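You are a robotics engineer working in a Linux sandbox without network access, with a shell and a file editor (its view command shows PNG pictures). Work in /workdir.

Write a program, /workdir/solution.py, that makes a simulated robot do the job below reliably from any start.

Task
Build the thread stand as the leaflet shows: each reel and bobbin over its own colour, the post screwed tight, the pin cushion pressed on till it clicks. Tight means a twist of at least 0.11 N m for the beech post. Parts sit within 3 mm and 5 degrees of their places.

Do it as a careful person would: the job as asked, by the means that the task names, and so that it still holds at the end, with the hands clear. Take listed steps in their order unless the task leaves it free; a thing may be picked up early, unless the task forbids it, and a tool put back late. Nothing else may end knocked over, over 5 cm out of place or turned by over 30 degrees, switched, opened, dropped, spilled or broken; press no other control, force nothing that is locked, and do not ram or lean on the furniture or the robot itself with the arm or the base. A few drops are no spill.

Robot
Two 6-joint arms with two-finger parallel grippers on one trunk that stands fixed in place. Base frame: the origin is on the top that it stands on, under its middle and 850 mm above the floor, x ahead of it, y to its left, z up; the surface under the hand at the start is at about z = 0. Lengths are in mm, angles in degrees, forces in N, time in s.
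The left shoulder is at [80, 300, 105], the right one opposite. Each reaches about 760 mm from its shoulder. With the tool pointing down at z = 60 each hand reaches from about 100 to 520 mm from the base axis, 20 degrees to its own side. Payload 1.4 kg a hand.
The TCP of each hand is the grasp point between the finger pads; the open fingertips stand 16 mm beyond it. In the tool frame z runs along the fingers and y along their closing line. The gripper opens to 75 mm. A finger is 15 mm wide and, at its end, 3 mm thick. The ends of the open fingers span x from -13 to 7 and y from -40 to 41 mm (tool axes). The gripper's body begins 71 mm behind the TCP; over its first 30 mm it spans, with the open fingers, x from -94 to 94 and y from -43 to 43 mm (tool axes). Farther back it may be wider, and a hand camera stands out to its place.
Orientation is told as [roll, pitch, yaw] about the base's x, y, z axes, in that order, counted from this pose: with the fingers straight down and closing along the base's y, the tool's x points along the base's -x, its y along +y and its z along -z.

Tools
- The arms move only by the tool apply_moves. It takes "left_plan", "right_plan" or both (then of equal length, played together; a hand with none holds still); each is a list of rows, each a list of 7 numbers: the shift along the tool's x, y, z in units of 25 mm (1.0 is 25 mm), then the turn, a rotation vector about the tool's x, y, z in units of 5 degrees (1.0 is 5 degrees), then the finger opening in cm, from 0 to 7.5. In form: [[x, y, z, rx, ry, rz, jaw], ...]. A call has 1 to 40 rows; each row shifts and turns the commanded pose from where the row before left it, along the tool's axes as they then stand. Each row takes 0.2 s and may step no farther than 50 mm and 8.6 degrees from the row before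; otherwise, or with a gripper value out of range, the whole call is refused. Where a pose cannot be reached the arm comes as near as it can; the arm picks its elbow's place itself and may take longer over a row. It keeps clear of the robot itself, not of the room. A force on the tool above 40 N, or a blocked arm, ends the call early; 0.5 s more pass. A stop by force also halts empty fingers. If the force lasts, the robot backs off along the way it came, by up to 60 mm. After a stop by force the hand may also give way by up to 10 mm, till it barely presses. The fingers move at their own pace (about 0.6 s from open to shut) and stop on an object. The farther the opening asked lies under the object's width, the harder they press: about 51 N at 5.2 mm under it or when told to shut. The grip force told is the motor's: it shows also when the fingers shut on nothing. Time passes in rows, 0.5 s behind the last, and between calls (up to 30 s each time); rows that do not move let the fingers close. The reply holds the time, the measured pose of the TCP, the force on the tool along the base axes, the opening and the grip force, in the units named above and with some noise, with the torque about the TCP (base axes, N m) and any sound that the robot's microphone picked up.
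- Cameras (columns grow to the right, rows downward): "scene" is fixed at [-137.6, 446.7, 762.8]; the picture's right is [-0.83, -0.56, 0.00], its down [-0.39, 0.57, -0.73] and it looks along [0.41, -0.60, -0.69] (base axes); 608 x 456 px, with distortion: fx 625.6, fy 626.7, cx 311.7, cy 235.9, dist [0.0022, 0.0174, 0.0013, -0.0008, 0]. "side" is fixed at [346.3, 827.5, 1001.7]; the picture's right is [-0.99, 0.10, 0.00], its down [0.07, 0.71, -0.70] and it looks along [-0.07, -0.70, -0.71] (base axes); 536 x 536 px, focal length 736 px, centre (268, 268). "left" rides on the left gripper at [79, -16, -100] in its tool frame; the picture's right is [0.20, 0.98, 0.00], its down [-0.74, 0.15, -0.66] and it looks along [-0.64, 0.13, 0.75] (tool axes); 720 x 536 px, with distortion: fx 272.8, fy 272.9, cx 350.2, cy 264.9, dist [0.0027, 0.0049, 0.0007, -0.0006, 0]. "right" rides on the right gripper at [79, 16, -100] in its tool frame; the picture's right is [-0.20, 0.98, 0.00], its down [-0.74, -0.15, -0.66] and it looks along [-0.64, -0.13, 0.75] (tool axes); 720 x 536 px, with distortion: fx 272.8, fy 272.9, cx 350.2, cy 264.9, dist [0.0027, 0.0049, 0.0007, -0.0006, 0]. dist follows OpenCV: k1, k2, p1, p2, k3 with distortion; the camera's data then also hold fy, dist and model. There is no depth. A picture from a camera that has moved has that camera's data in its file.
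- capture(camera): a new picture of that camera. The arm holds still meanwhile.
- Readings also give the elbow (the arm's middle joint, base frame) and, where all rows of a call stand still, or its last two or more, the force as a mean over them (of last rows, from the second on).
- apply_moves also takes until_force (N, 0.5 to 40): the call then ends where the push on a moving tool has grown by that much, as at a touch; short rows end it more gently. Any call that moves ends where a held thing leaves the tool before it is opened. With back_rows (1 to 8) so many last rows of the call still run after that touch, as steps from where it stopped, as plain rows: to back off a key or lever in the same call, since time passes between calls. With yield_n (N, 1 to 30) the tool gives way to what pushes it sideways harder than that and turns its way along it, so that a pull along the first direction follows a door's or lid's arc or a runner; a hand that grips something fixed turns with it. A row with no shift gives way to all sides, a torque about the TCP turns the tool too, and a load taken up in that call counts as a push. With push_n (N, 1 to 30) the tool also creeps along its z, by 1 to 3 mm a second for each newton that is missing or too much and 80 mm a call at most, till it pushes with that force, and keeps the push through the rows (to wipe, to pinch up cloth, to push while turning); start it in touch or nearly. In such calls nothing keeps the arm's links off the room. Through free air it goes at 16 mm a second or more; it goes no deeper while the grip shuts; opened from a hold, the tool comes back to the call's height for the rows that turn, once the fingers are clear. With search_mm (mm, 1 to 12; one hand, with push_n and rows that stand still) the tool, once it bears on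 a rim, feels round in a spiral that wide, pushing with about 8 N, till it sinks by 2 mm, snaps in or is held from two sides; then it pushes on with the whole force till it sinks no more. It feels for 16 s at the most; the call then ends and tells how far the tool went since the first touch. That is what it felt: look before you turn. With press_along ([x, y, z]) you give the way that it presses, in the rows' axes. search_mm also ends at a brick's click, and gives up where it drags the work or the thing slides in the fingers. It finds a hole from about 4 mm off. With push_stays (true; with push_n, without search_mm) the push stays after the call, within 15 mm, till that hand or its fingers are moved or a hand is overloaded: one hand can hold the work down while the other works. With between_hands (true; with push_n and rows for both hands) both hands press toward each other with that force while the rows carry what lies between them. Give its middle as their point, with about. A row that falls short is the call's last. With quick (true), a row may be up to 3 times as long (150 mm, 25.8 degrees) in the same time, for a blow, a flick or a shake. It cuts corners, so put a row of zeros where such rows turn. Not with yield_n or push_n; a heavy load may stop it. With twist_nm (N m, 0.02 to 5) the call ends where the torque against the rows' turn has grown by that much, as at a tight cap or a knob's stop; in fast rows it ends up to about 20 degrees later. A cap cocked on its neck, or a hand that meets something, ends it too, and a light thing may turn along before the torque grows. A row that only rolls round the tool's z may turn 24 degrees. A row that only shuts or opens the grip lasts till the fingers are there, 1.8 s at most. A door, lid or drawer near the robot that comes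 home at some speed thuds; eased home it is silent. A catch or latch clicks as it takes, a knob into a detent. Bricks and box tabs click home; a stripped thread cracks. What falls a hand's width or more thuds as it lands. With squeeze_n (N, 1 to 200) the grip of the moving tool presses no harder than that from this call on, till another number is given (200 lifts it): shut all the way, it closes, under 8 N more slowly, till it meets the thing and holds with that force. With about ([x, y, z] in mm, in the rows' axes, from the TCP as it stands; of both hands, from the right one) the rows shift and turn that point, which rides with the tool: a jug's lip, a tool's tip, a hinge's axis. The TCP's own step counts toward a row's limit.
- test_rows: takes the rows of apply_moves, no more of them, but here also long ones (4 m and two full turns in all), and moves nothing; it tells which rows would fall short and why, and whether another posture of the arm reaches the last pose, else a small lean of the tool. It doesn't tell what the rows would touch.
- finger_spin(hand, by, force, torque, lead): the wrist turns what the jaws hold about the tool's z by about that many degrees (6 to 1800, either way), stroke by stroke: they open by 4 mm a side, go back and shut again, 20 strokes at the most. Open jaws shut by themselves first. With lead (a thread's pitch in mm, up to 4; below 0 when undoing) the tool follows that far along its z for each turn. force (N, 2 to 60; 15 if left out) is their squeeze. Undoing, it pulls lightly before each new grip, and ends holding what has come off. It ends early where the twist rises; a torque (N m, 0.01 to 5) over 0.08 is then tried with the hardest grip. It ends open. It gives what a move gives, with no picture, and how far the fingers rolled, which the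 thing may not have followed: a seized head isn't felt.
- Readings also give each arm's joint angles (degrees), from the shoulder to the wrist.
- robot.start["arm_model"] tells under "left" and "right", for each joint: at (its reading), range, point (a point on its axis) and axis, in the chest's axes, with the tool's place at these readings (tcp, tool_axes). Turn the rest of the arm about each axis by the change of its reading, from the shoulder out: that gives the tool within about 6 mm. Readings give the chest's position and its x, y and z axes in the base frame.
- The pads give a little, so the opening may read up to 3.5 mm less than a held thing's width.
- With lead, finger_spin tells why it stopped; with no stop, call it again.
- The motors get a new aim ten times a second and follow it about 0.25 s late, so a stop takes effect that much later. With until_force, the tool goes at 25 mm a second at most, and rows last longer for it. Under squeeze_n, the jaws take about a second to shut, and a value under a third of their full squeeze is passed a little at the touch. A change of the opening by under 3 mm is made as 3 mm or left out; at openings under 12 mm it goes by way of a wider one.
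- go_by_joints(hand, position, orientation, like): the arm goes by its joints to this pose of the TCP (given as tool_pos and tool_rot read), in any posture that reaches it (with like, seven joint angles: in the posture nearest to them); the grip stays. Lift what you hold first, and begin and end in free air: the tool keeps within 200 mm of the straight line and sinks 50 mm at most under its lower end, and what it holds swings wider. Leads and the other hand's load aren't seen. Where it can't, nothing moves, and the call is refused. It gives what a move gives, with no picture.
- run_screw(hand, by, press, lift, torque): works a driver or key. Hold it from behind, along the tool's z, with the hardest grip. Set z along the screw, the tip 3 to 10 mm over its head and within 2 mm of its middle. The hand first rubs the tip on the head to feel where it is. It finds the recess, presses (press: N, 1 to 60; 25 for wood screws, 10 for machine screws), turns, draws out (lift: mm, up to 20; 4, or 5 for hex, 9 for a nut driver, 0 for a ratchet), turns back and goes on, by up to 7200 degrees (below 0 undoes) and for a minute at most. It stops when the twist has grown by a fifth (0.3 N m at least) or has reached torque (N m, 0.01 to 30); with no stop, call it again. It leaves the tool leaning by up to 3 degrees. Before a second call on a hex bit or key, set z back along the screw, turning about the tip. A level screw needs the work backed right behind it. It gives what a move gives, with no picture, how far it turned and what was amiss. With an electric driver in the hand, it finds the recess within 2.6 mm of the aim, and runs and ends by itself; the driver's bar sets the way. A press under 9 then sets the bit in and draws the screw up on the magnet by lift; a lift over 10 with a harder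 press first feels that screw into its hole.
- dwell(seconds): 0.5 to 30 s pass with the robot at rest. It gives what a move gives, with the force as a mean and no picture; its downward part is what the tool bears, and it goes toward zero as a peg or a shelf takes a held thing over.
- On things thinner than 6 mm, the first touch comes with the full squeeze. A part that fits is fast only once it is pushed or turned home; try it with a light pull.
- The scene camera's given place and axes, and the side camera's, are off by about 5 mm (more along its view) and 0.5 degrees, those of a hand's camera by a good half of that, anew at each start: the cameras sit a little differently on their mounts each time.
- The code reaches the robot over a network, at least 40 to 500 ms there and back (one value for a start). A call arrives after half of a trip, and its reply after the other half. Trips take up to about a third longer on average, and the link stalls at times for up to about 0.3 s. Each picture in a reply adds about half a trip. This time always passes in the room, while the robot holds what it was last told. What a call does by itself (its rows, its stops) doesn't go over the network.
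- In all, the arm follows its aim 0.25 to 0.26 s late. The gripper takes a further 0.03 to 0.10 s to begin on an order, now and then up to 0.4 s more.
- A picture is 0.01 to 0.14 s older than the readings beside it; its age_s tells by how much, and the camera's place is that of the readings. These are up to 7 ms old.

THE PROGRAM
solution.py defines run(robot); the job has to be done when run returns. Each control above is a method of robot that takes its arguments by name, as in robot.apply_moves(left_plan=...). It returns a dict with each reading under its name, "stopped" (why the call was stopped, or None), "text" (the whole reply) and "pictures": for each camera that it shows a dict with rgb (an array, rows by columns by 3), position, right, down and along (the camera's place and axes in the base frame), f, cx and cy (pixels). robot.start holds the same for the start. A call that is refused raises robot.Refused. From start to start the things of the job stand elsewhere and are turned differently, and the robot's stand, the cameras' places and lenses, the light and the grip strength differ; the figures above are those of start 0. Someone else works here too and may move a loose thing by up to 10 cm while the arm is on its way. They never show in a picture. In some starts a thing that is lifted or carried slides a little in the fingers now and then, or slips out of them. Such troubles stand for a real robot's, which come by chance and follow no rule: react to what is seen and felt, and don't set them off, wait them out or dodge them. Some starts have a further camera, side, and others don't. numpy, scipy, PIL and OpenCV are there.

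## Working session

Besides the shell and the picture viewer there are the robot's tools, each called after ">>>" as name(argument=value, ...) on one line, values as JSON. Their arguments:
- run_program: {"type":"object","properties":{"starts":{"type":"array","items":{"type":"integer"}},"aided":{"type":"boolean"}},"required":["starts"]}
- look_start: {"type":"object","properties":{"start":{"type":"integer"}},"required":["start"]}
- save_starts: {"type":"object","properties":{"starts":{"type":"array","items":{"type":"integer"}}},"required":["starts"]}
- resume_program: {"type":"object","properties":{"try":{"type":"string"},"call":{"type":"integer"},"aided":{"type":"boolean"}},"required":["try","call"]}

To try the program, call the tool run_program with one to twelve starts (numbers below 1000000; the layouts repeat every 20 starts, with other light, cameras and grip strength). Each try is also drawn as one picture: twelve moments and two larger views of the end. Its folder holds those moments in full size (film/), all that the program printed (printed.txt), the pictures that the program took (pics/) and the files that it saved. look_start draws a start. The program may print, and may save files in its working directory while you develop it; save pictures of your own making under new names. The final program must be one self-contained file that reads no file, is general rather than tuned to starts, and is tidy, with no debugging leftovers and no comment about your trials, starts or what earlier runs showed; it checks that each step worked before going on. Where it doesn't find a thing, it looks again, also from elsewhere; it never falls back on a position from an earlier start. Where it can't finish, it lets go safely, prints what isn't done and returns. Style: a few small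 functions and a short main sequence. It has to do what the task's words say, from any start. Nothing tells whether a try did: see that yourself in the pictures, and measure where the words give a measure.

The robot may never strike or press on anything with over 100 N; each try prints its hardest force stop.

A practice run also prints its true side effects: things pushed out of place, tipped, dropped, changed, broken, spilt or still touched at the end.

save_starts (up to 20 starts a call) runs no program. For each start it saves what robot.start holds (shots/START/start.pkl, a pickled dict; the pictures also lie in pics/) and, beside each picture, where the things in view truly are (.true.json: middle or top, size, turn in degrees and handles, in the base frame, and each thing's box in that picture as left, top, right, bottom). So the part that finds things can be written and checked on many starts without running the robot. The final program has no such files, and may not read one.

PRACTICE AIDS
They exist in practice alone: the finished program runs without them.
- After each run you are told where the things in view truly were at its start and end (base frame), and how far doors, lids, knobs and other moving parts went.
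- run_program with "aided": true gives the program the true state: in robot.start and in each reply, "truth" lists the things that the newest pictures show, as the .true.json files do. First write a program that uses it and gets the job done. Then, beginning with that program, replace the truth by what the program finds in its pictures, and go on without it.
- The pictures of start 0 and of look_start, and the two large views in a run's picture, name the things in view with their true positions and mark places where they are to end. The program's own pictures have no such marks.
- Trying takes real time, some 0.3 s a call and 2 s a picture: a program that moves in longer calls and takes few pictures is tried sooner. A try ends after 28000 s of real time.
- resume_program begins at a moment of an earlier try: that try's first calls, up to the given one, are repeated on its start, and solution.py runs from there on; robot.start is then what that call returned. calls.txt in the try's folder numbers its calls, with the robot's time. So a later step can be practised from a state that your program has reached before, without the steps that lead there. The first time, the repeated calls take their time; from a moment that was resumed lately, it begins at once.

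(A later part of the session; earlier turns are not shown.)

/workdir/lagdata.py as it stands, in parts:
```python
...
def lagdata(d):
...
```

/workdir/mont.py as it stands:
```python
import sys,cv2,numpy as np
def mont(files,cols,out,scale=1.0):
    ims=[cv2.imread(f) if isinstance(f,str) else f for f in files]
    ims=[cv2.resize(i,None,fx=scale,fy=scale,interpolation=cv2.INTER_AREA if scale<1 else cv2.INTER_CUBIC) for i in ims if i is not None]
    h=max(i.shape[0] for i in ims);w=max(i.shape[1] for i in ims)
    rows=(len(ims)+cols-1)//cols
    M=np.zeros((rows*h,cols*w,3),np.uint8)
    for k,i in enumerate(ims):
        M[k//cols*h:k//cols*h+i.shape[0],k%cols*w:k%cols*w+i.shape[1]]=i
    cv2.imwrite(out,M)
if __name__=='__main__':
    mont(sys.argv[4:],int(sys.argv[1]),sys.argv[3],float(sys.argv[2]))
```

```bash
cd /workdir && cat src/e_bench.py src/f_job.py src/z_dev.py x4.py
```

```text
# ---------------------------------------------------------------- the bench

# Kind, colour, how many, and the height on which they stand at first.
KIT = [("post", "wood", 1, TRAY_FLOOR), ("spindle", "brass", 4, RACK_FLOOR), ("cushion", "purple", 1, TRAY_FLOOR)] + [
    (kind, colour, 1, TRAY_FLOOR) for kind in ("reel", "bobbin") for colour in RINGS]
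# Views of the whole bench: distance from the arm's base, bearing inward, height, tilt, swing.
OVERVIEW = [(250, -12, 185, 12, 0), (290, 5, 180, 15, 25), (220, 25, 175, 5, 0), (250, 50, 180, 10, 0),
            (300, 45, 175, 18, -20)]
# Views of the foot: distance before it, to its side, height, tilt, swing.
CLOSE_VIEWS = [(30, 40, 170, 18, 20), (70, -40, 150, 30, -25), (20, -30, 120, 20, 25), (40, 30, 100, 27, -20),
               (90, 0, 120, 40, 0), (-10, 0, 110, 10, 0), (0, 0, 70, 20, 0)]
PARKED = (240, -25, 200, 15)
UPRIGHT = [6, 6, 3, 1, 1, 0.01]
TRAVEL_HEIGHT = 215.0


def overview_pose(arm, distance, inward, height, tilt, swing=0):
    place = arm.base + distance * turn([0, 0, -inward * np.sign(arm.base[1])])[:2, 0]
    return arm.facing(np.r_[place, height], tilt, swing)


def above(arm, place, least_tilt=10, height=TRAVEL_HEIGHT):
    """A pose for travelling over everything, as upright as the arm can hold it."""
    for tilt in range(int(least_tilt), 60, 3):
        T = arm.facing(np.r_[place[:2], height], tilt)
        if arm.joints_for(T, 4) is not None:
            return T
    raise Failed(f"the {arm.side} arm does not reach over {np.round(place[:2])}")


def park(arm):
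    arm.move(above(arm, arm.tool[:3, 3]), overview_pose(arm, *PARKED))


class Bench:
    """The arms, and what they know of the foot and the parts."""

    def __init__(self, robot):
        self.arms = [Arm(robot, side) for side in ("right", "left")]
        self.foot, self.parts = Foot(), []

    def survey(self):
        """Calibrates both arms on the foot, then finds the parts."""
        views, fixes = [], []
        for arm in self.arms:
            arm.move(above(arm, arm.tool[:3, 3], height=175))
            park(arm)
        for arm in self.arms:
            views += self.study_foot(arm, fixes)
            park(arm)
        for view in views:
            view.arm.locate(view)
        for kind, colour, count, floor in KIT:
            self.parts += find_parts(views, kind, colour, count, floor, fixes)
        calibrate(fixes)

    def study_foot(self, arm, fixes):
        foot, views = self.foot, []
        for place in OVERVIEW:
            arm.move(overview_pose(arm, *place))
            views.append(arm.look())
        arm.mount = find_mount(views, arm.mount)
        for view in views:
            seen = find_foot(arm.locate(view), np.array([20, 20, 15, 4, 4, 4.0]))
            if seen.score > 0.7 and seen.count > 120:
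                fixes.append(Fix(view, foot, seen))
                foot.pose = pose([*seen.pose[:2, 3], FOOT_TOP], turn([0, 0, bearing(seen.pose[:2, 0])]))
        if not any(fix.arm is arm for fix in fixes):
            raise Failed("the foot is not to be seen")
        for before, aside, height, tilt, swing in CLOSE_VIEWS:
            calibrate(fixes)
            middle = foot.pose[:3, 3]
            offset = turn([0, 0, bearing(middle[:2] - arm.base) + swing]) @ [-before, aside, height - FOOT_TOP]
            T = arm.facing(middle + offset, tilt, swing)
            if arm.joints_for(T, 4) is not None:
                arm.move(T)
                view = arm.look()
                seen = sight(view, foot, [8, 8, 8, 2, 2, 2], search=15)
                if seen.score > 0.7:
                    fixes.append(Fix(view, foot, seen))
        calibrate(fixes)
        return views


def find_parts(views, kind, colour, count, floor, fixes):
    """The parts of one kind and colour on which the views agree best."""
    sightings = [(view, seen) for view in views for seen in candidates(view, kind, colour, floor, UPRIGHT, count=count + 2)]
    parts = []
    while sightings and len(parts) < count:
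        places = np.array([seen.pose[:2, 3] for _, seen in sightings])
        votes = np.array([seen.score ** 4 * min(seen.count, 60) for _, seen in sightings])
        near = norm(places[:, None] - places, axis=2) < 9
        group = near[(near @ votes).argmax()]
        middle = np.average(places[group], 0, votes[group])
        parts.append(Part(kind, colour, pose([*middle, floor])))
        fixes += [Fix(view, parts[-1], seen) for view, seen in itertools.compress(sightings, group) if seen.score > 0.55]
        sightings = list(itertools.compress(sightings, norm(places - middle, axis=1) > 30))
    return parts


# ---------------------------------------------------------------- planning

# Where each kind is gripped: height on the part, its width there, and how far beyond the TCP that lies.
HOLDS = {"post": (78, 26.2, 0), "spindle": (62, 5.6, 0), "reel": (30, 30.6, 0), "bobbin": (10, 20.4, 10),
         "cushion": (20, 46.4, 0)}
ROOM = 8.0      # between each open finger and the part
HOVER = 52.0    # from where the hand looks at a part before it takes it
Plan = namedtuple("Plan", "arm tilt pick_swing place_swing")


def grip_pose(arm, part, T, tilt, swing):
    """The tool's pose for holding a part that is at T."""
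    height, _, beyond = HOLDS[part.kind]
    return nudged(arm.facing(carry(T, UP * height), tilt, swing), [0, 0, -beyond, 0, 0, 0])


def obstacles(bench, part, around=None):
    """Points on all other parts, but for those that stand right at a given place."""
    others = [p for p in bench.parts if p is not part and (around is None or norm(p.pose[:2, 3] - around[:2]) > 8)]
    return np.vstack([p.skin() for p in others])


def clearance(T, opening, points):
    near = points[norm(points - T[:3, 3], axis=1) < 190]
    camera_height = carry(T, [98, 0, -76])[2] - FOOT_TOP
    return Gripper(T, opening, (BODY, CAMERA)).distance(near).min(initial=camera_height)


def best_swing(bench, arm, part, T, tilt, rise):
    """The merit of the best swing for gripping a part at T and moving it up by rise, and that swing."""
    points, best = obstacles(bench, part, T[:3, 3]), (-np.inf, 0)
    for swing in sorted(range(-108, 109, 12), key=abs):
        poses = [raised(grip_pose(arm, part, T, tilt, swing), h) for h in np.linspace(0, rise, 4)]
        if 10 - abs(swing) / 25 > best[0] and all(arm.joints_for(P, 3) is not None for P in poses[::3]):
            room = min(clearance(P, HOLDS[part.kind][1] + 2 * ROOM, points) for P in poses)
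            best = max(best, (min(room, 10) - abs(swing) / 25, swing))
    return best


def plan_for(bench, part, seat, rise, tilts=(12, 17, 22, 28, 35)):
    """The best arm and grip for taking a part to its seat."""
    merits = {}
    for arm, tilt in itertools.product(bench.arms, tilts):
        (pick, pick_swing), (place, place_swing) = (best_swing(bench, arm, part, T, tilt, h)
                                                    for T, h in ((part.pose, HOVER), (seat, rise)))
        merits[Plan(arm, tilt, pick_swing, place_swing)] = min(pick, place) + (pick + place) / 10 - tilt / 8
    best = max(merits, key=merits.get)
    if merits[best] < -6:
        raise Failed(f"no arm can take the {part.name} to its place")
    return best


def lifted(arm, T, height):
    """T raised to a height, and tilted as far as that takes."""
    T = raised(T, max(height - T[2, 3], 0))
    axis = turn([0, 0, bearing(T[:2, 3] - arm.base)])[:, 1]
    for tilt in (0, -4, 4, -8, 8, -12, -16, -20, -25, -30):
        there = pose(T[:3, 3], turn(tilt * axis) @ T[:3, :3])
        if arm.joints_for(there, 2.5) is not None:
            return there
    return None


def travel(bench, arm, goal):
    """Takes the hand to the goal by the lowest way that is clear."""
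    for other in bench.arms:
        if other is not arm and norm(other.tool[:2, 3] - overview_pose(other, *PARKED)[:2, 3]) > 30:
            travel(bench, other, overview_pose(other, *PARKED))
    points, best = obstacles(bench, arm.held), (-np.inf, None)
    for height in (90, 120, 150, 175, 200, 225, 250):
        corners = [arm.tool, lifted(arm, arm.tool, height), lifted(arm, goal, height), goal]
        if any(corner is None for corner in corners):
            continue
        poses = [P for A, B in zip(corners, corners[1:]) for P in between(A, B, 25)]
        stops = [arm.joints_for(P) for P in poses]
        if all(stop is not None for stop in stops):
            room = min(min(clearance(P, max(arm.opening, arm.jaw), points), swept(arm, P, points)) for P in poses)
            best = max(best, (min(room, 18) - height / 100, stops), key=lambda b: b[0])
    if best[0] < -2:
        raise Failed(f"the {arm.side} arm finds no clear way to {goal[:3, 3].round()}")
    arm.go(best[1])


def swept(arm, T, points):
    """The room round what the hand holds when it is at T."""
    if arm.held is None:
        return np.inf
    arm.held.pose = T @ arm.grasp
    return arm.held.distance(points).min(initial=arm.held.pose[2, 3] - FOOT_TOP + 18)


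# ---------------------------------------------------------------- handling

IN_HAND = [2, 1, 2, 1, 2.5, 0.01]


def upright(T, height=None):
    return pose([*T[:2, 3], T[2, 3] if height is None else height])


def see(bench, view, thing, spread, search=12):
    """Corrects a thing's pose by a view, if that shows it."""
    seen = sight(view, thing, spread, [t for t in [bench.foot, *bench.parts] if t is not thing], search)
    if seen.score > 0.4:
        thing.pose = seen.pose
    return seen.score > 0.4


def look_at_held(bench, arm):
    arm.held.pose = arm.tool @ arm.grasp
    view = arm.look()
    if arm.opening < HOLDS[arm.held.kind][1] - 4.5 or not see(bench, view, arm.held, IN_HAND, 6):
        raise Failed(f"the {arm.held.name} is not in the hand")
    arm.grasp = inv(arm.tool) @ arm.held.pose
    return view


def settle(arm, goal, tolerance=1.5):
    for _ in range(3):
        if norm(arm.tool[:3, 3] - goal[:3, 3]) > tolerance:
            arm.move(goal)


def take(bench, part, plan):
    arm, width = plan.arm, HOLDS[part.kind][1]

    def grip():
        return grip_pose(arm, part, part.pose, plan.tilt, plan.pick_swing)
    arm.jaw = width + 2 * ROOM
    travel(bench, arm, raised(grip(), HOVER))
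    for height, spread in ((HOVER, [5, 5, 2, 0.7, 0.7, 0.01]), (0, [2, 2, 1, 0.5, 0.5, 0.01])):
        if not see(bench, arm.look(), part, spread, 15):
            raise Failed(f"the {part.name} is not where it was")
        if height:
            settle(arm, raised(grip(), height), 3)
            arm.line(grip())
        settle(arm, grip())
    arm.set_jaw(0)
    grasp = inv(arm.tool) @ part.pose
    axis = grasp[:3, 2] * [1, 0, 1] / norm(grasp[::2, 2])
    arm.held, arm.grasp = part, pose(grasp[:3, 3] * [1, 0, 1], np.c_[np.cross([0, 1, 0], axis), [0, 1, 0], axis])
    part.sunk = 0.0
    arm.line(raised(arm.tool, HOVER))
    look_at_held(bench, arm)


def carrying_pose(arm, seat, swing):
    """The tool's pose at which the held part sits at the seat."""
    heading = bearing(seat[:2, 3] - arm.base) + swing - bearing(seat[:2, 0])
    return seat @ pose(R=turn([0, 0, heading])) @ inv(arm.grasp)


def line_up(bench, arm, entry, swing, support=None, tolerance=0.7):
    """Brings the held part to just above the pose that entry() gives, at which it begins to go in."""
    travel(bench, arm, carrying_pose(arm, raised(entry(), 18), swing))
    for attempt in range(5):
        view = look_at_held(bench, arm)
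        if not see(bench, view, bench.foot, [3, 3, 2, 1, 1, 1]):
            raise Failed("the foot is not where it was")
        if attempt == 0:
            arm.line(carrying_pose(arm, raised(entry(), 6), swing))
        else:
            levers, miss = arm.way_to(arm.grasp[:3, 3], entry()[:3, 3])
            if norm(miss - levers[:, 1] * miss[2] / levers[2, 1]) < tolerance:
                return
        arm.aim(arm.grasp[:3, 3], entry()[:3, 3], tolerance * 0.8)


def let_go(arm, rise):
    part = arm.held
    part.pose = arm.tool @ arm.grasp
    arm.set_jaw(HOLDS[part.kind][1] + 2 * ROOM)
    arm.held = None
    arm.line(raised(arm.tool, rise))

# ---- development only
import pickle, time, traceback
np.set_printoptions(precision=2, suppress=True, linewidth=200)
class Tap:
    def __init__(s, robot):
        s.robot, s.start, s.Refused, s.log, s.truth = robot, robot.start, robot.Refused, [], robot.start.get('truth')
    def __getattr__(s, name):
        def call(**kw):
            o = getattr(s.robot, name)(**kw)
            s.truth = o.get('truth', s.truth)
            s.log.append((name, kw, o))
            return o
        return call
def truth(robot, word):
    return [t for t in robot.truth if word in t['name']]
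_look = Arm.look
VIEWS = []
def look(self):
    v = _look(self)
    VIEWS.append((len(self.robot.log) - 1, self.side, v.joints, v.opening, v.gripper.pose, v.pose))
    return v
Arm.look = look
_survey = Bench.survey
def survey(b):
    st = b.arms[0].robot.start
    key = repr((st['left_tool_pos'], st['right_tool_pos']))
    if key in CACHE:
        arms, foot, parts = CACHE[key]
        for a, (e, m) in zip(b.arms, arms):
            a.errors, a.mount = np.array(e), np.array(m)
            a.move(above(a, a.tool[:3, 3], height=175)); park(a)
        b.foot.pose = np.array(foot)
        b.parts = [Part(k, c, np.array(T)) for k, c, T in parts]
    else:
        _survey(b)
    c = ([(a.errors.tolist(), a.mount.tolist()) for a in b.arms], b.foot.pose.tolist(), [(p.kind, p.colour, p.pose.tolist()) for p in b.parts])
    pickle.dump((key, c), open('survey.pkl', 'wb'))
    pickle.dump([(a.errors, a.mount) for a in b.arms] + [b.foot.pose], open('cal.pkl', 'wb'))
Bench.survey = survey
_see = see
def see(bench, view, thing, spread, search=12):
    before = thing.pose
    _sight = globals()['sight']; got = []
    def sight_(*a, **k):
        got.append(_sight(*a, **k)); return got[-1]
    globals()['sight'] = sight_
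    try: ok = _see(bench, view, thing, spread, search)
    finally: globals()['sight'] = _sight
    SEEN.append((VIEWS[-1][0], thing.kind, getattr(thing, 'colour', None), getattr(thing, 'sunk', 0), before, thing.pose, got[-1].score, spread))
    if VERBOSE: print(' see', VIEWS[-1][0], thing.name, round(got[-1].score, 2), got[-1].count, step_to(before, thing.pose)[:5].round(1))
    return ok
SEEN = []
_run = run
def run(robot):
    tap = Tap(robot)
    try:
        _run(tap)
    except Exception:
        print(traceback.format_exc()[-1500:])
    finally:
        for n, kw, o in tap.log:
            for p in o.get('pictures', {}).values():
                p['rgb'] = cv2.imencode('.png', p['rgb'])[1]
        pickle.dump((robot.start, tap.log, VIEWS, SEEN), open('log.pkl', 'wb'))
VERBOSE = True
def tr(robot, word, near):
    ts = [t for t in robot.truth if word in t['name'] and 'tray' not in t['name']]
    t = min(ts, key=lambda t: norm(np.array(t['centre']) - near), default=None)
    return t and (t['centre'], t['tilt'])
def run(robot):
    b = Bench(robot); b.survey()
    sp = sorted([p for p in b.parts if p.kind == 'spindle'], key=lambda p: p.pose[1, 3])
    for part, colour in zip(sp, RINGS):
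        plan = plan_for(b, part, b.foot.seat(colour, -18), 40)
        arm = plan.arm
        print(colour, arm.side, plan[1:])
        take(b, part, plan)
        print('width', arm.opening, 'grasp', arm.grasp[:3, 3], 'centre', carry(part.pose, UP * 44.5), tr(robot, 'spindle', part.pose[:3, 3]))
        entry = lambda: b.foot.seat(colour)
        line_up(b, arm, entry, plan.place_swing)
        tip = arm.grasp[:3, 3]
        rel = lambda: carry(inv(entry()), carry(arm.tool, tip))
        print('lined', rel(), 'lean', round(lean_of(inv(entry()) @ arm.tool @ arm.grasp), 1))
        arm.lower(tip, entry()[2, 3] - 5); print('lowered', rel(), arm.reply[arm.side + '_ft_force'])
        look_at_held(b, arm)
        if rel()[2] > -2.5:
            arm.read(robot.apply_moves(**{arm.side + '_plan': [[0.0] * 7] * 2}, push_n=6, search_mm=4, press_along=(-UP @ arm.tool[:3, :3]).tolist()))
            print('search', rel(), arm.reply['stopped'], [l for l in arm.reply['text'].split('\n') if not l.startswith(('left_', 'right_', 'chest'))])
            arm.relax()
        arm.line(raised(arm.tool, -18 - rel()[2] - 3), pace=6); print('in', rel(), arm.reply[arm.side + '_ft_force'])
        let_go(arm, 50); part.sunk = 18
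        part.pose = b.foot.seat(colour, -18)
        see(b, arm.look(), part, [1, 1, 3, 2, 2, .01]); print(tr(robot, 'spindle', part.pose[:3, 3]), tr(robot, 'foot', 0))
```

```bash
cd /workdir; cat rl.py sv.py ov.py lagdata.py; ls runs runs/008_start17 v | head -120
```

```text
import pickle,cv2,numpy as np
np.set_printoptions(precision=2,suppress=True,linewidth=200)
def load(d):
    st,L,V=pickle.load(open(f'runs/{d}/log.pkl','rb'))[:3]
    return st,L,V
def pic(o,c):
    p=dict(o['pictures'][c]);p['rgb']=cv2.imdecode(p['rgb'],1);return p
if __name__=='__main__':
    import sys
    st,L,V=load(sys.argv[1]);a,b=int(sys.argv[2]),int(sys.argv[3])
    for i,(n,kw,o) in list(enumerate(L))[a:b]:
        k={x:(len(y) if 'plan' in x else y) for x,y in kw.items()}
        h='left' if 'left_plan' in kw or kw.get('hand')=='left' else 'right'
        t=[l for l in o['text'].split('\n') if not l.startswith(('left_','right_','chest','t:'))]
        print(i,n,k,o.get('t'),o.get(h+'_tool_pos'),o.get(h+'_ft_force'),o.get(h+'_grip_width'),o.get('stopped'),' | '.join(t)[:int(sys.argv[4]) if len(sys.argv)>4 else 200] if n!='capture' else '')
from ov import *
import sys
def seen(d):
    st,arms,V=views(d);S=pickle.load(open(f'runs/{d}/log.pkl','rb'))[3];out=[]
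    for i,kind,col,sunk,T0,T1,sc,spread in S:
        t=Foot(T1) if kind=='foot' else Part(kind,col,T1)
        if kind!='foot': t.sunk=sunk
        out.append((i,V[i],t,T0,sc,spread))
    return out
if __name__=='__main__':
    want=[int(a) for a in sys.argv[2].split(',')];foot=len(sys.argv)>3 and 'f' in sys.argv[3];draw=not(len(sys.argv)>3 and 'n' in sys.argv[3])
    ims=[]
    for i,v,t,T0,sc,sp in seen(sys.argv[1]):
        if i in want and (t.kind=='foot')==foot:
            im=crop(v,t,size=460,pad=20,draw=draw);cv2.putText(im,f'{i} {sc:.2f}',(5,20),0,.7,(255,255,255),2);ims.append(im)
    save(ims,min(4,len(ims)))
from lib import *
from rl import *
from mont import mont
class Rb: pass
def views(d,cal=None):
    st,L,V=load(d);rb=Rb();rb.start=st
    arms={h:Arm(rb,h) for h in('right','left')}
    if cal:
        c=pickle.load(open(f'runs/{d}/cal.pkl','rb'))
        for a,(e,m) in zip(arms.values(),c): a.errors,a.mount=e,m
    out={}
    for i,h,j,w,Tg,Tc,*extra in V:
        v=View(pic(L[i][2],h));v.arm,v.joints,v.opening=arms[h],j,w;v.truth=L[i][2].get('truth')
        if cal: arms[h].locate(v)
        else: v.gripper=Gripper(Tg,w);v.pose=Tc
        out[i]=v;v.extra=extra
    return st,arms,out
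def crop(v,thing,T=None,k=6,pad=12,draw=True,size=420,others=()):
    old=thing.pose
    if T is not None: thing.pose=T
    o=v.outline(thing,others)
    P=v.pixels(carry(thing.pose,np.array([r[0] for r in thing.outline(v.pose[:3,3])])));thing.pose=old
    c=(P.min(0)+P.max(0))/2;half=(P.max(0)-P.min(0)).max()/2+pad;k=size/2/half
    M=np.array([[-k,0,size/2+k*c[0]],[0,-k,size/2+k*c[1]]])
    im=cv2.warpAffine(v.rgb,M,(size,size),flags=cv2.INTER_CUBIC).clip(0,255).astype(np.uint8)
    if draw:
        for p in o.pixels: cv2.circle(im,tuple((M@np.r_[p,1]).round().astype(int).tolist()),1,(0,255,255),-1)
    return im
def save(ims,cols,name='v/m1.png'):
    s=ims[0].shape;ims=list(ims)+[np.zeros(s,np.uint8)]*(-len(ims)%cols)
    cv2.imwrite(name,np.vstack([np.hstack(ims[i:i+cols]) for i in range(0,len(ims),cols)])[...,::-1])
def rect(v,T,R,H,k=6,z0=-12):
    eye=carry(inv(T),v.pose[:3,3]);b=np.radians(bearing(eye));d=norm(eye[:2])
    r,z=np.meshgrid(np.arange(-R,R,1/k),np.arange(H,z0,-1/k))
    a=b+np.sign(r)*np.arccos(np.clip(np.abs(r)/d,-1,1))
    P=np.stack([np.abs(r)*np.cos(a),np.abs(r)*np.sin(a),z],-1)
    px=v.pixels(carry(T,P)).astype('f');im=cv2.remap(v.rgb,px[...,0],px[...,1],cv2.INTER_CUBIC).clip(0,255).astype(np.uint8)
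    for zz in range(-10,int(H),5):
        y=int((H-zz)*k);im[y,::(3 if zz%10==0 else 8)]=(0,255,255)
        if zz%10==0: cv2.putText(im,str(zz),(0,y-2),0,.4,(0,0,255),1)
    for rr in range(-int(R//5)*5,int(R),5): im[::8,int((rr+R)*k)]=(0,255,255)
    return im
from lib import *
from rl import *
class Rb: pass
def lagdata(d):
    st,L,V=load(d);rb=Rb();rb.start=st;out=[]
    for h in ('right','left'):
        A=Arm(rb,h);T=read_pose(st,h);c=A.motors
        for i,(n,kw,o) in enumerate(L):
            if n=='go_by_joints' and kw['hand']==h:
                T=read_pose({h+'_tool_pos':kw['position'],h+'_tool_rot':kw['orientation']},h);A.read(o);c=A.chain.inverse(T,A.motors)
            if h+'_plan' in kw or kw.get('hand')==h and n!='go_by_joints':
                if 'out of reach' in o['text'] or o['stopped'] or len(kw)>1: T=None
                if T is None: continue
                cs=[c]
                for r in kw[h+'_plan']: T=nudged(T,np.r_[np.array(r[:3])*25,np.array(r[3:6])*5]);cs.append(A.chain.inverse(T,cs[-1]))
                q0=A.motors;A.read(o);c=cs[-1];cs=np.array(cs)
                last=cs[-1]-cs[max(-len(cs),-5)]
                out.append((h,i,A.motors,c-A.motors,last,A.motors-q0,A.chain.loads(A.motors)))
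    return out
if __name__=='__main__':
    import sys
    D=[]
    for d in sys.argv[1:]: D+=lagdata(d)
    import matplotlib;matplotlib.use('Agg')
runs:
002_start0
003_start0
003_start10
003_start17
004_start17
005_start17
006_start17
007_start17
008_start17

runs/008_start17:
cal.pkl
calls.txt
film
film.png
log.pkl
pics
printed.txt
solution.py
survey.pkl

v:
a.png
b.png
m1.png
```

View /workdir/start0/pics/000_scene.png

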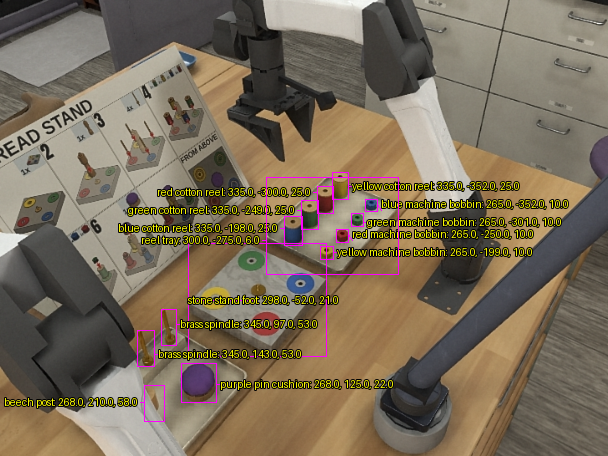

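View /workdir/start0/pics/000_side.png

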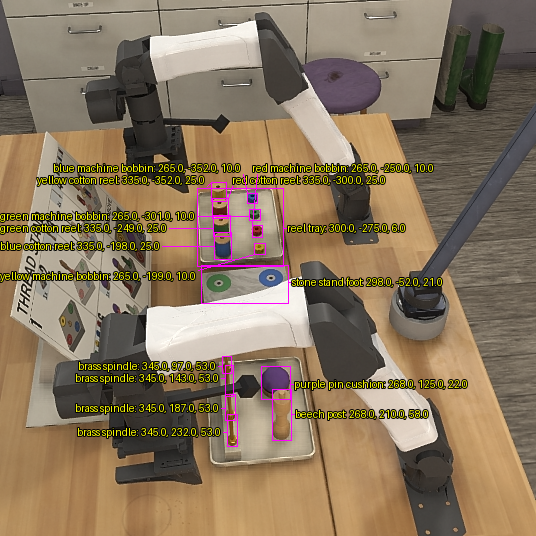

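```bash
cd /workdir && cat > t.py <<'E'
from lagdata import *
D=[]
for d in ['006_start17','008_start17']:
    X=lagdata(d)
    if d=='008_start17':
        for h,i,q,lag,last,dq,ld in X: print(h[0],i,q.round(0),'lag',lag.round(2),'dq',dq.round(1),'ld',ld.round(1))
E
python3 t.py; python3 rl.py 008_start17 0 100 100 | cut -c1-220
```

```text
r 0 [ 2. 16. 74. 79. 91. -2.] lag [ 0.39 -0.8   0.87 -0.91  0.62 -0.58] dq [  1.4 -10.5   0.6  -2.4   2.1  -2.3] ld [6.5 4.4 0.1]
r 1 [-24.  -8.  93.  79.  91.  -1.] lag [-0.35 -0.66  0.9  -1.07 -0.48  0.36] dq [-26.3 -23.6  19.5  -0.6   0.    0.3] ld [3.3 4.4 0.2]
r 4 [55. 50. 30. 80. 95. 10.] lag [ 0.01  0.61 -0.19  0.35 -0.47 -0.43] dq [ 79.7  58.5 -63.2   1.8   3.4  11.4] ld [10.4  4.4  0.3]
r 6 [56. 47. 50. 65. 95. 10.] lag [ 0.   -2.32  1.66 -1.42 -0.63 -0.62] dq [  0.1  -3.2  20.2 -15.4   0.1   0.1] ld [10.4  4.6  0.2]
r 7 [55. 47. 51. 65. 95. 10.] lag [-0.36 -2.27  1.62 -1.31 -0.95 -0.59] dq [-0.2 -0.1  0.  -0.1 -0.1 -0.3] ld [10.4  4.6  0.2]
r 8 [55. 47. 52. 64. 94. 10.] lag [-0.46 -1.6   0.4  -0.4  -0.59  0.28] dq [-0.  -0.7  1.2 -0.9 -0.4  0.5] ld [10.4  4.7  0.2]
r 9 [55. 46. 52. 64. 95. 10.] lag [-0.41 -1.52 -1.41  1.08  0.77 -0.79] dq [-0.1 -0.1  0.1  0.1  0.3 -0.3] ld [10.4  4.7  0.2]
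r 11 [55. 47. 52. 64. 95. 10.] lag [-0.38 -1.91  0.65 -0.21  0.42 -0.78] dq [ 0.   0.1 -0.2  0.2 -0.   0. ] ld [10.4  4.6  0.2]
r 12 [55. 46. 52. 64. 95. 10.] lag [-0.38 -1.78  0.63 -0.7   0.41 -0.81] dq [ 0.  -0.1  0.5 -0.4  0.   0. ] ld [10.4  4.7  0.2]
r 13 [55. 46. 52. 64. 95. 10.] lag [-0.34 -1.65 -1.13  0.64  0.46 -0.78] dq [-0.  -0.1  0.1  0.3 -0.  -0. ] ld [10.4  4.6  0.2]
r 14 [55. 46. 52. 64. 95. 10.] lag [-0.36 -1.71 -0.94  0.49  0.36 -0.8 ] dq [ 0.   0.1 -0.2  0.2  0.1  0. ] ld [10.4  4.6  0.2]
r 15 [55. 51. 31. 81. 95. 10.] lag [-0.13  1.14 -0.75  0.78  0.37 -0.29] dq [  0.1   4.8 -21.4  16.3  -0.1  -0.1] ld [10.5  4.3  0.2]
r 17 [36. 12. 96. 55. 92. -1.] lag [-0.25 -1.07  0.38 -0.5  -0.78 -0.59] dq [-19.6 -38.7  65.9 -25.8  -3.2 -11.4] ld [6.3 4.6 0.2]
r 19 [36. 12. 98. 53. 91. -2.] lag [-0.56  0.8   0.81 -1.   -0.84 -0.83] dq [-0.2  0.   2.  -2.3 -1.  -0.3] ld [6.3 4.6 0.2]
r 20 [35. 12. 98. 53. 90. -2.] lag [-0.38  0.4  -1.06 -0.28 -0.28 -0.3 ] dq [-0.2 -0.  -0.4 -0.1 -0.  -0. ] ld [6.3 4.6 0.2]
r 22 [36. 12. 98. 53. 90. -2.] lag [ 0.4   0.35 -0.72 -0.36 -0.25 -0.19] dq [ 0.5  0.1 -0.2  0.1 -0.  -0.1] ld [6.3 4.6 0.2]
r 24 [36. 15. 98. 53. 90. -2.] lag [ 0.01  0.68 -0.39 -0.45 -0.24 -0.18] dq [ 0.   2.7 -0.   0.1 -0.  -0. ] ld [6.6 4.5 0.1]
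r 26 [ 36.  15. 100.  50.  90.  -2.] lag [-0.05  1.24  1.29 -1.4  -0.25 -0.24] dq [ 0.1  0.2  2.4 -2.8  0.   0.1] ld [6.6 4.5 0.1]
r 27 [ 36.  15. 100.  50.  91.  -2.] lag [ 0.04  1.3   1.39 -1.57 -0.37 -0.34] dq [-0.1 -0.1 -0.1  0.2  0.1  0.1] ld [6.6 4.5 0.1]
r 28 [36. 14. 90. 61. 90. -2.] lag [ 0.06 -1.15 -1.06  0.75 -0.24 -0.12] dq [-0.  -0.8 -9.7 11.2 -0.1 -0.2] ld [6.5 4.6 0.1]
r 30 [-24.  -8.  94.  79.  91.  -2.] lag [-0.08 -0.54  0.38 -0.95 -0.38 -0.13] dq [-60.  -22.7   3.7  17.2   0.8   0.2] ld [3.3 4.4 0.2]
l 2 [ 1. 17. 73. 81. 89. -2.] lag [ 0.45 -0.72 -0.92  0.45 -0.15 -0.58] dq [ 0.4 -8.6 -3.1  1.6 -0.1 -2.9] ld [6.6 4.3 0. ]
l 3 [-26.  -9.  95.  79.  90.  -2.] lag [-0.13 -0.48  0.35 -0.63  0.16  0.44] dq [-27.1 -25.2  21.8  -1.7   0.4   0.3] ld [3.2 4.4 0.1]
l 31 [29. 10. 93. 65. 89. -2.] lag [ 0.1  -0.24  0.81 -0.94 -0.15 -0.58] dq [ 55.   18.4  -1.7 -14.3  -0.5   0. ] ld [5.9 4.5 0.1]
l 33 [ 29.  11. 104.  53.  89.  -2.] lag [ 0.07  0.76  0.38 -0.69  0.46 -0.52] dq [  0.1   1.5  11.1 -11.8   0.3  -0.2] ld [6.  4.4 0.1]
l 34 [ 29.  11. 104.  53.  89.  -2.] lag [ 0.16 -0.   -1.23  0.7   0.46 -0.27] dq [-0.1 -0.1 -0.1  0.2 -0.1 -0.1] ld [6.  4.4 0.1]
l 35 [ 29.  11. 104.  53.  89.  -2.] lag [ 0.06  0.61 -1.07 -0.65  0.33  0.49] dq [ 0.1  0.1 -0.2 -0.2  0.1  0.2] ld [6.  4.4 0.1]
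l 37 [ 29.  11. 104.  53.  89.  -2.] lag [ 0.25  0.6  -0.91  0.81  0.29 -0.51] dq [-0.  -0.  -0.3  0.2 -0.1 -0.3] ld [6.  4.4 0.1]
l 38 [ 29.  11. 104.  53.  89.  -2.] lag [ 0.27  0.62 -0.91  0.78  0.35 -0.19] dq [-0.  -0.   0.   0.  -0.1 -0.3] ld [6.  4.4 0.1]
l 39 [29. 11. 93. 65. 89. -2.] lag [ 0.13 -0.99 -0.84  0.52  0.31 -0.23] dq [ -0.1  -0.5 -10.7  12.    0.    0. ] ld [6.  4.5 0. ]
l 41 [64. 39. 54. 74. 89. -2.] lag [-0.06  0.8  -0.9   0.92 -0.14 -0.48] dq [ 35.1  28.5 -38.6   9.   -0.8   0.3] ld [9.5 4.5 0.1]
l 43 [63. 39. 58. 72. 89. -2.] lag [-0.44  0.85  0.59 -0.71  0.67 -0.65] dq [-0.6 -0.1  3.1 -2.7  0.5  0. ] ld [9.5 4.5 0.1]
l 44 [64. 39. 57. 72. 89. -2.] lag [-0.13  0.36 -0.89 -0.41  0.22 -0.37] dq [ 0.1  0.  -0.4  0.   0.1  0. ] ld [9.5 4.5 0.1]
l 46 [64. 39. 57. 71. 89. -2.] lag [ 0.22  0.38 -0.46 -0.08  0.24 -0.31] dq [ 0.8 -0.   0.  -0.3 -0.  -0. ] ld [9.5 4.5 0.1]
l 47 [64. 39. 57. 72. 89. -2.] lag [-0.54  0.34 -0.35  0.75  0.23 -0.31] dq [-0.4  0.  -0.1  0.3  0.   0. ] ld [9.5 4.5 0.1]
l 48 [64. 39. 57. 72. 89. -2.] lag [-0.52  0.37 -0.46  0.18  0.22 -0.29] dq [-0.  -0.   0.1  0.2  0.  -0. ] ld [9.5 4.5 0.1]
l 49 [64. 39. 57. 72. 89. -2.] lag [-0.43  0.25 -0.19 -0.92  0.23 -0.31] dq [-0.1  0.1 -0.2 -0.2 -0.   0. ] ld [9.5 4.5 0.1]
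l 51 [64. 41. 57. 72. 89. -2.] lag [-0.15  1.07 -0.34 -0.39  0.07 -0.33] dq [ 0.1  1.4  0.2 -0.   0.2  0. ] ld [9.6 4.5 0. ]
0 apply_moves {'right_plan': 4} 1.5 [398.7, -293.4, 176.9] [2.6, -0.2, 1.6] 75.0 None right joints allow a turn about the tool's z of: [120.0, -120.0]
1 apply_moves {'right_plan': 9} 4.2 [282.0, -405.9, 202.4] [1.5, 0.3, 0.8] 75.0 None right joints allow a turn about the tool's z of: [130.0, -120.0]
2 apply_moves {'left_plan': 4} 5.8 [396.2, 293.3, 174.7] [-0.6, -0.3, -1.9] 75.0 None left joints allow a turn about the tool's z of: [120.0, -120.0]
3 apply_moves {'left_plan': 9} 8.5 [274.3, 405.4, 198.0] [2.0, -0.1, 1.8] 75.0 None left joints allow a turn about the tool's z of: [120.0, -130.0]
4 apply_moves {'right_plan': 24} 14.8 [344.3, 102.0, 130.1] [-3.0, -4.3, -2.1] 21.6 None right joints allow a turn about the tool's z of: [110.0, -130.0]
5 capture {'camera': 'right'} None None None None None 
6 apply_moves {'right_plan': 6} 17.4 [344.7, 104.2, 68.1] [3.4, 5.3, 0.2] 21.6 None right joints allow a turn about the tool's z of: [110.0, -130.0]
7 apply_moves {'right_plan': 2} 18.7 [346.5, 103.3, 68.4] [2.3, 4.2, 1.2] 21.6 None right joints allow a turn about the tool's z of: [110.0, -130.0]
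8 apply_moves {'right_plan': 2} 19.9 [345.3, 103.8, 68.4] [3.5, 4.8, 1.7] 21.6 None right joints allow a turn about the tool's z of: [110.0, -130.0]
9 apply_moves {'right_plan': 2} 21.1 [346.0, 102.2, 68.5] [-0.6, 0.6, -2.0] 21.6 None right joints allow a turn about the tool's z of: [110.0, -130.0]
10 capture {'camera': 'right'} None None None None None 
11 apply_moves {'right_plan': 2} 23.0 [345.8, 102.1, 68.7] [3.3, 3.1, 0.3] 21.6 None right joints allow a turn about the tool's z of: [110.0, -130.0]
12 apply_moves {'right_plan': 2} 24.2 [345.6, 101.9, 67.6] [2.5, 2.9, 0.9] 21.6 None right joints allow a turn about the tool's z of: [110.0, -130.0]
13 apply_moves {'right_plan': 2} 25.4 [345.1, 100.7, 68.2] [-0.7, 0.1, -1.7] 21.6 None right joints allow a turn about the tool's z of: [110.0, -130.0]
14 apply_moves {'right_plan': 2} 26.9 [345.2, 100.7, 68.6] [-1.0, 0.2, 0.2] 4.6 None right joints allow a turn about the tool's z of: [110.0, -130.0]
15 apply_moves {'right_plan': 6} 28.9 [343.8, 99.8, 123.2] [-2.3, -4.1, -2.2] 4.6 None right joints allow a turn about the tool's z of: [110.0, -130.0]
16 capture {'camera': 'right'} None None None None None 
17 apply_moves {'right_plan': 11} 32.9 [349.1, -98.3, 97.2] [1.9, 1.6, -0.3] 4.6 None right joints allow a turn about the tool's z of: [120.0, -120.0]
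18 capture {'camera': 'right'} None None None None None 
19 apply_moves {'right_plan': 2} 34.7 [348.6, -97.1, 88.6] [-0.6, 0.4, 1.1] 4.6 None right joints allow a turn about the tool's z of: [120.0, -120.0]
20 apply_moves {'right_plan': 2} 36.0 [351.0, -96.5, 90.5] [-2.2, -1.1, -1.6] 4.6 None right joints allow a turn about the tool's z of: [120.0, -120.0]
21 capture {'camera': 'right'} None None None None None 
22 apply_moves {'right_plan': 2} 37.9 [349.9, -93.6, 91.3] [-1.8, -1.6, -0.5] 4.6 None right joints allow a turn about the tool's z of: [120.0, -120.0]
23 capture {'camera': 'right'} None None None None None 
24 apply_moves {'right_plan': 5} 40.4 [348.9, -94.2, 75.9] [-1.9, -1.2, -0.4] 4.6 None right joints allow a turn about the tool's z of: [120.0, -120.0]
25 capture {'camera': 'right'} None None None None None 
26 apply_moves {'right_plan': 4} 42.6 [348.5, -94.0, 64.4] [0.2, -0.6, 4.6] 4.6 None right joints allow a turn about the tool's z of: [120.0, -120.0]
27 apply_moves {'right_plan': 2} 44.9 [348.9, -94.8, 65.2] [-0.3, 0.0, -0.7] 21.6 None right joints allow a turn about the tool's z of: [120.0, -120.0]
28 apply_moves {'right_plan': 6} 46.9 [347.6, -95.6, 111.8] [-0.5, 0.1, -2.2] 21.6 None right joints allow a turn about the tool's z of: [120.0, -120.0]
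29 capture {'camera': 'right'} None None None None None 
30 apply_moves {'right_plan': 21} 53.1 [281.2, -404.7, 200.5] [1.9, -1.1, 1.5] 21.6 None right joints allow a turn about the tool's z of: [130.0, -120.0]
31 apply_moves {'left_plan': 16} 57.3 [343.8, 142.1, 124.2] [0.9, -1.1, 0.8] 22.1 None left joints allow a turn about the tool's z of: [120.0, -120.0]
32 capture {'camera': 'left'} None None None None None 
33 apply_moves {'left_plan': 6} 59.9 [342.5, 143.5, 67.7] [0.1, -0.2, 1.3] 22.1 None left joints allow a turn about the tool's z of: [120.0, -120.0]
34 apply_moves {'left_plan': 2} 61.1 [342.3, 143.9, 68.7] [-0.8, 1.1, -1.1] 22.1 None left joints allow a turn about the tool's z of: [120.0, -120.0]
35 apply_moves {'left_plan': 2} 62.4 [343.7, 142.7, 68.9] [-2.0, 1.2, 0.2] 22.1 None left joints allow a turn about the tool's z of: [120.0, -120.0]
36 capture {'camera': 'left'} None None None None None 
37 apply_moves {'left_plan': 2} 64.1 [344.3, 142.5, 70.3] [-1.4, 1.7, -0.4] 22.1 None left joints allow a turn about the tool's z of: [120.0, -120.0]
38 apply_moves {'left_plan': 2} 65.5 [344.3, 142.7, 70.4] [-1.1, 1.5, -0.3] 4.6 None left joints allow a turn about the tool's z of: [120.0, -120.0]
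39 apply_moves {'left_plan': 6} 67.6 [343.9, 143.4, 119.6] [-0.2, 0.5, -2.0] 4.6 None left joints allow a turn about the tool's z of: [120.0, -120.0]
40 capture {'camera': 'left'} None None None None None 
41 apply_moves {'left_plan': 14} 72.0 [251.7, -99.1, 108.7] [-1.6, 2.3, -1.4] 4.6 None left joints allow a turn about the tool's z of: [120.0, -120.0]
42 capture {'camera': 'left'} None None None None None 
43 apply_moves {'left_plan': 3} 74.2 [257.0, -96.5, 95.7] [0.2, -1.3, 1.4] 4.6 None left joints allow a turn about the tool's z of: [120.0, -120.0]
44 apply_moves {'left_plan': 2} 75.4 [257.0, -97.9, 97.0] [-0.8, 2.9, -1.9] 4.6 None left joints allow a turn about the tool's z of: [120.0, -120.0]
45 capture {'camera': 'left'} None None None None None 
46 apply_moves {'left_plan': 2} 77.3 [252.2, -101.6, 97.0] [0.2, 1.1, -0.5] 4.6 None left joints allow a turn about the tool's z of: [120.0, -120.0]
47 apply_moves {'left_plan': 2} 78.6 [254.5, -99.2, 97.0] [-0.3, 0.2, -0.5] 4.6 None left joints allow a turn about the tool's z of: [120.0, -120.0]
48 apply_moves {'left_plan': 2} 79.9 [254.1, -97.9, 96.7] [-2.4, 3.8, -2.1] 4.6 None left joints allow a turn about the tool's z of: [120.0, -120.0]
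49 apply_moves {'left_plan': 2} 81.2 [255.4, -99.1, 96.9] [-2.4, 1.1, -1.6] 4.6 None left joints allow a turn about the tool's z of: [120.0, -120.0]
50 capture {'camera': 'left'} None None None None None 
51 apply_moves {'left_plan': 5} 83.6 [254.5, -98.6, 86.2] [-2.3, 3.7, -0.9] 4.6 None left joints allow a turn about the tool's z of: [120.0, -120.0]
52 capture {'camera': 'left'} None None None None None 
```

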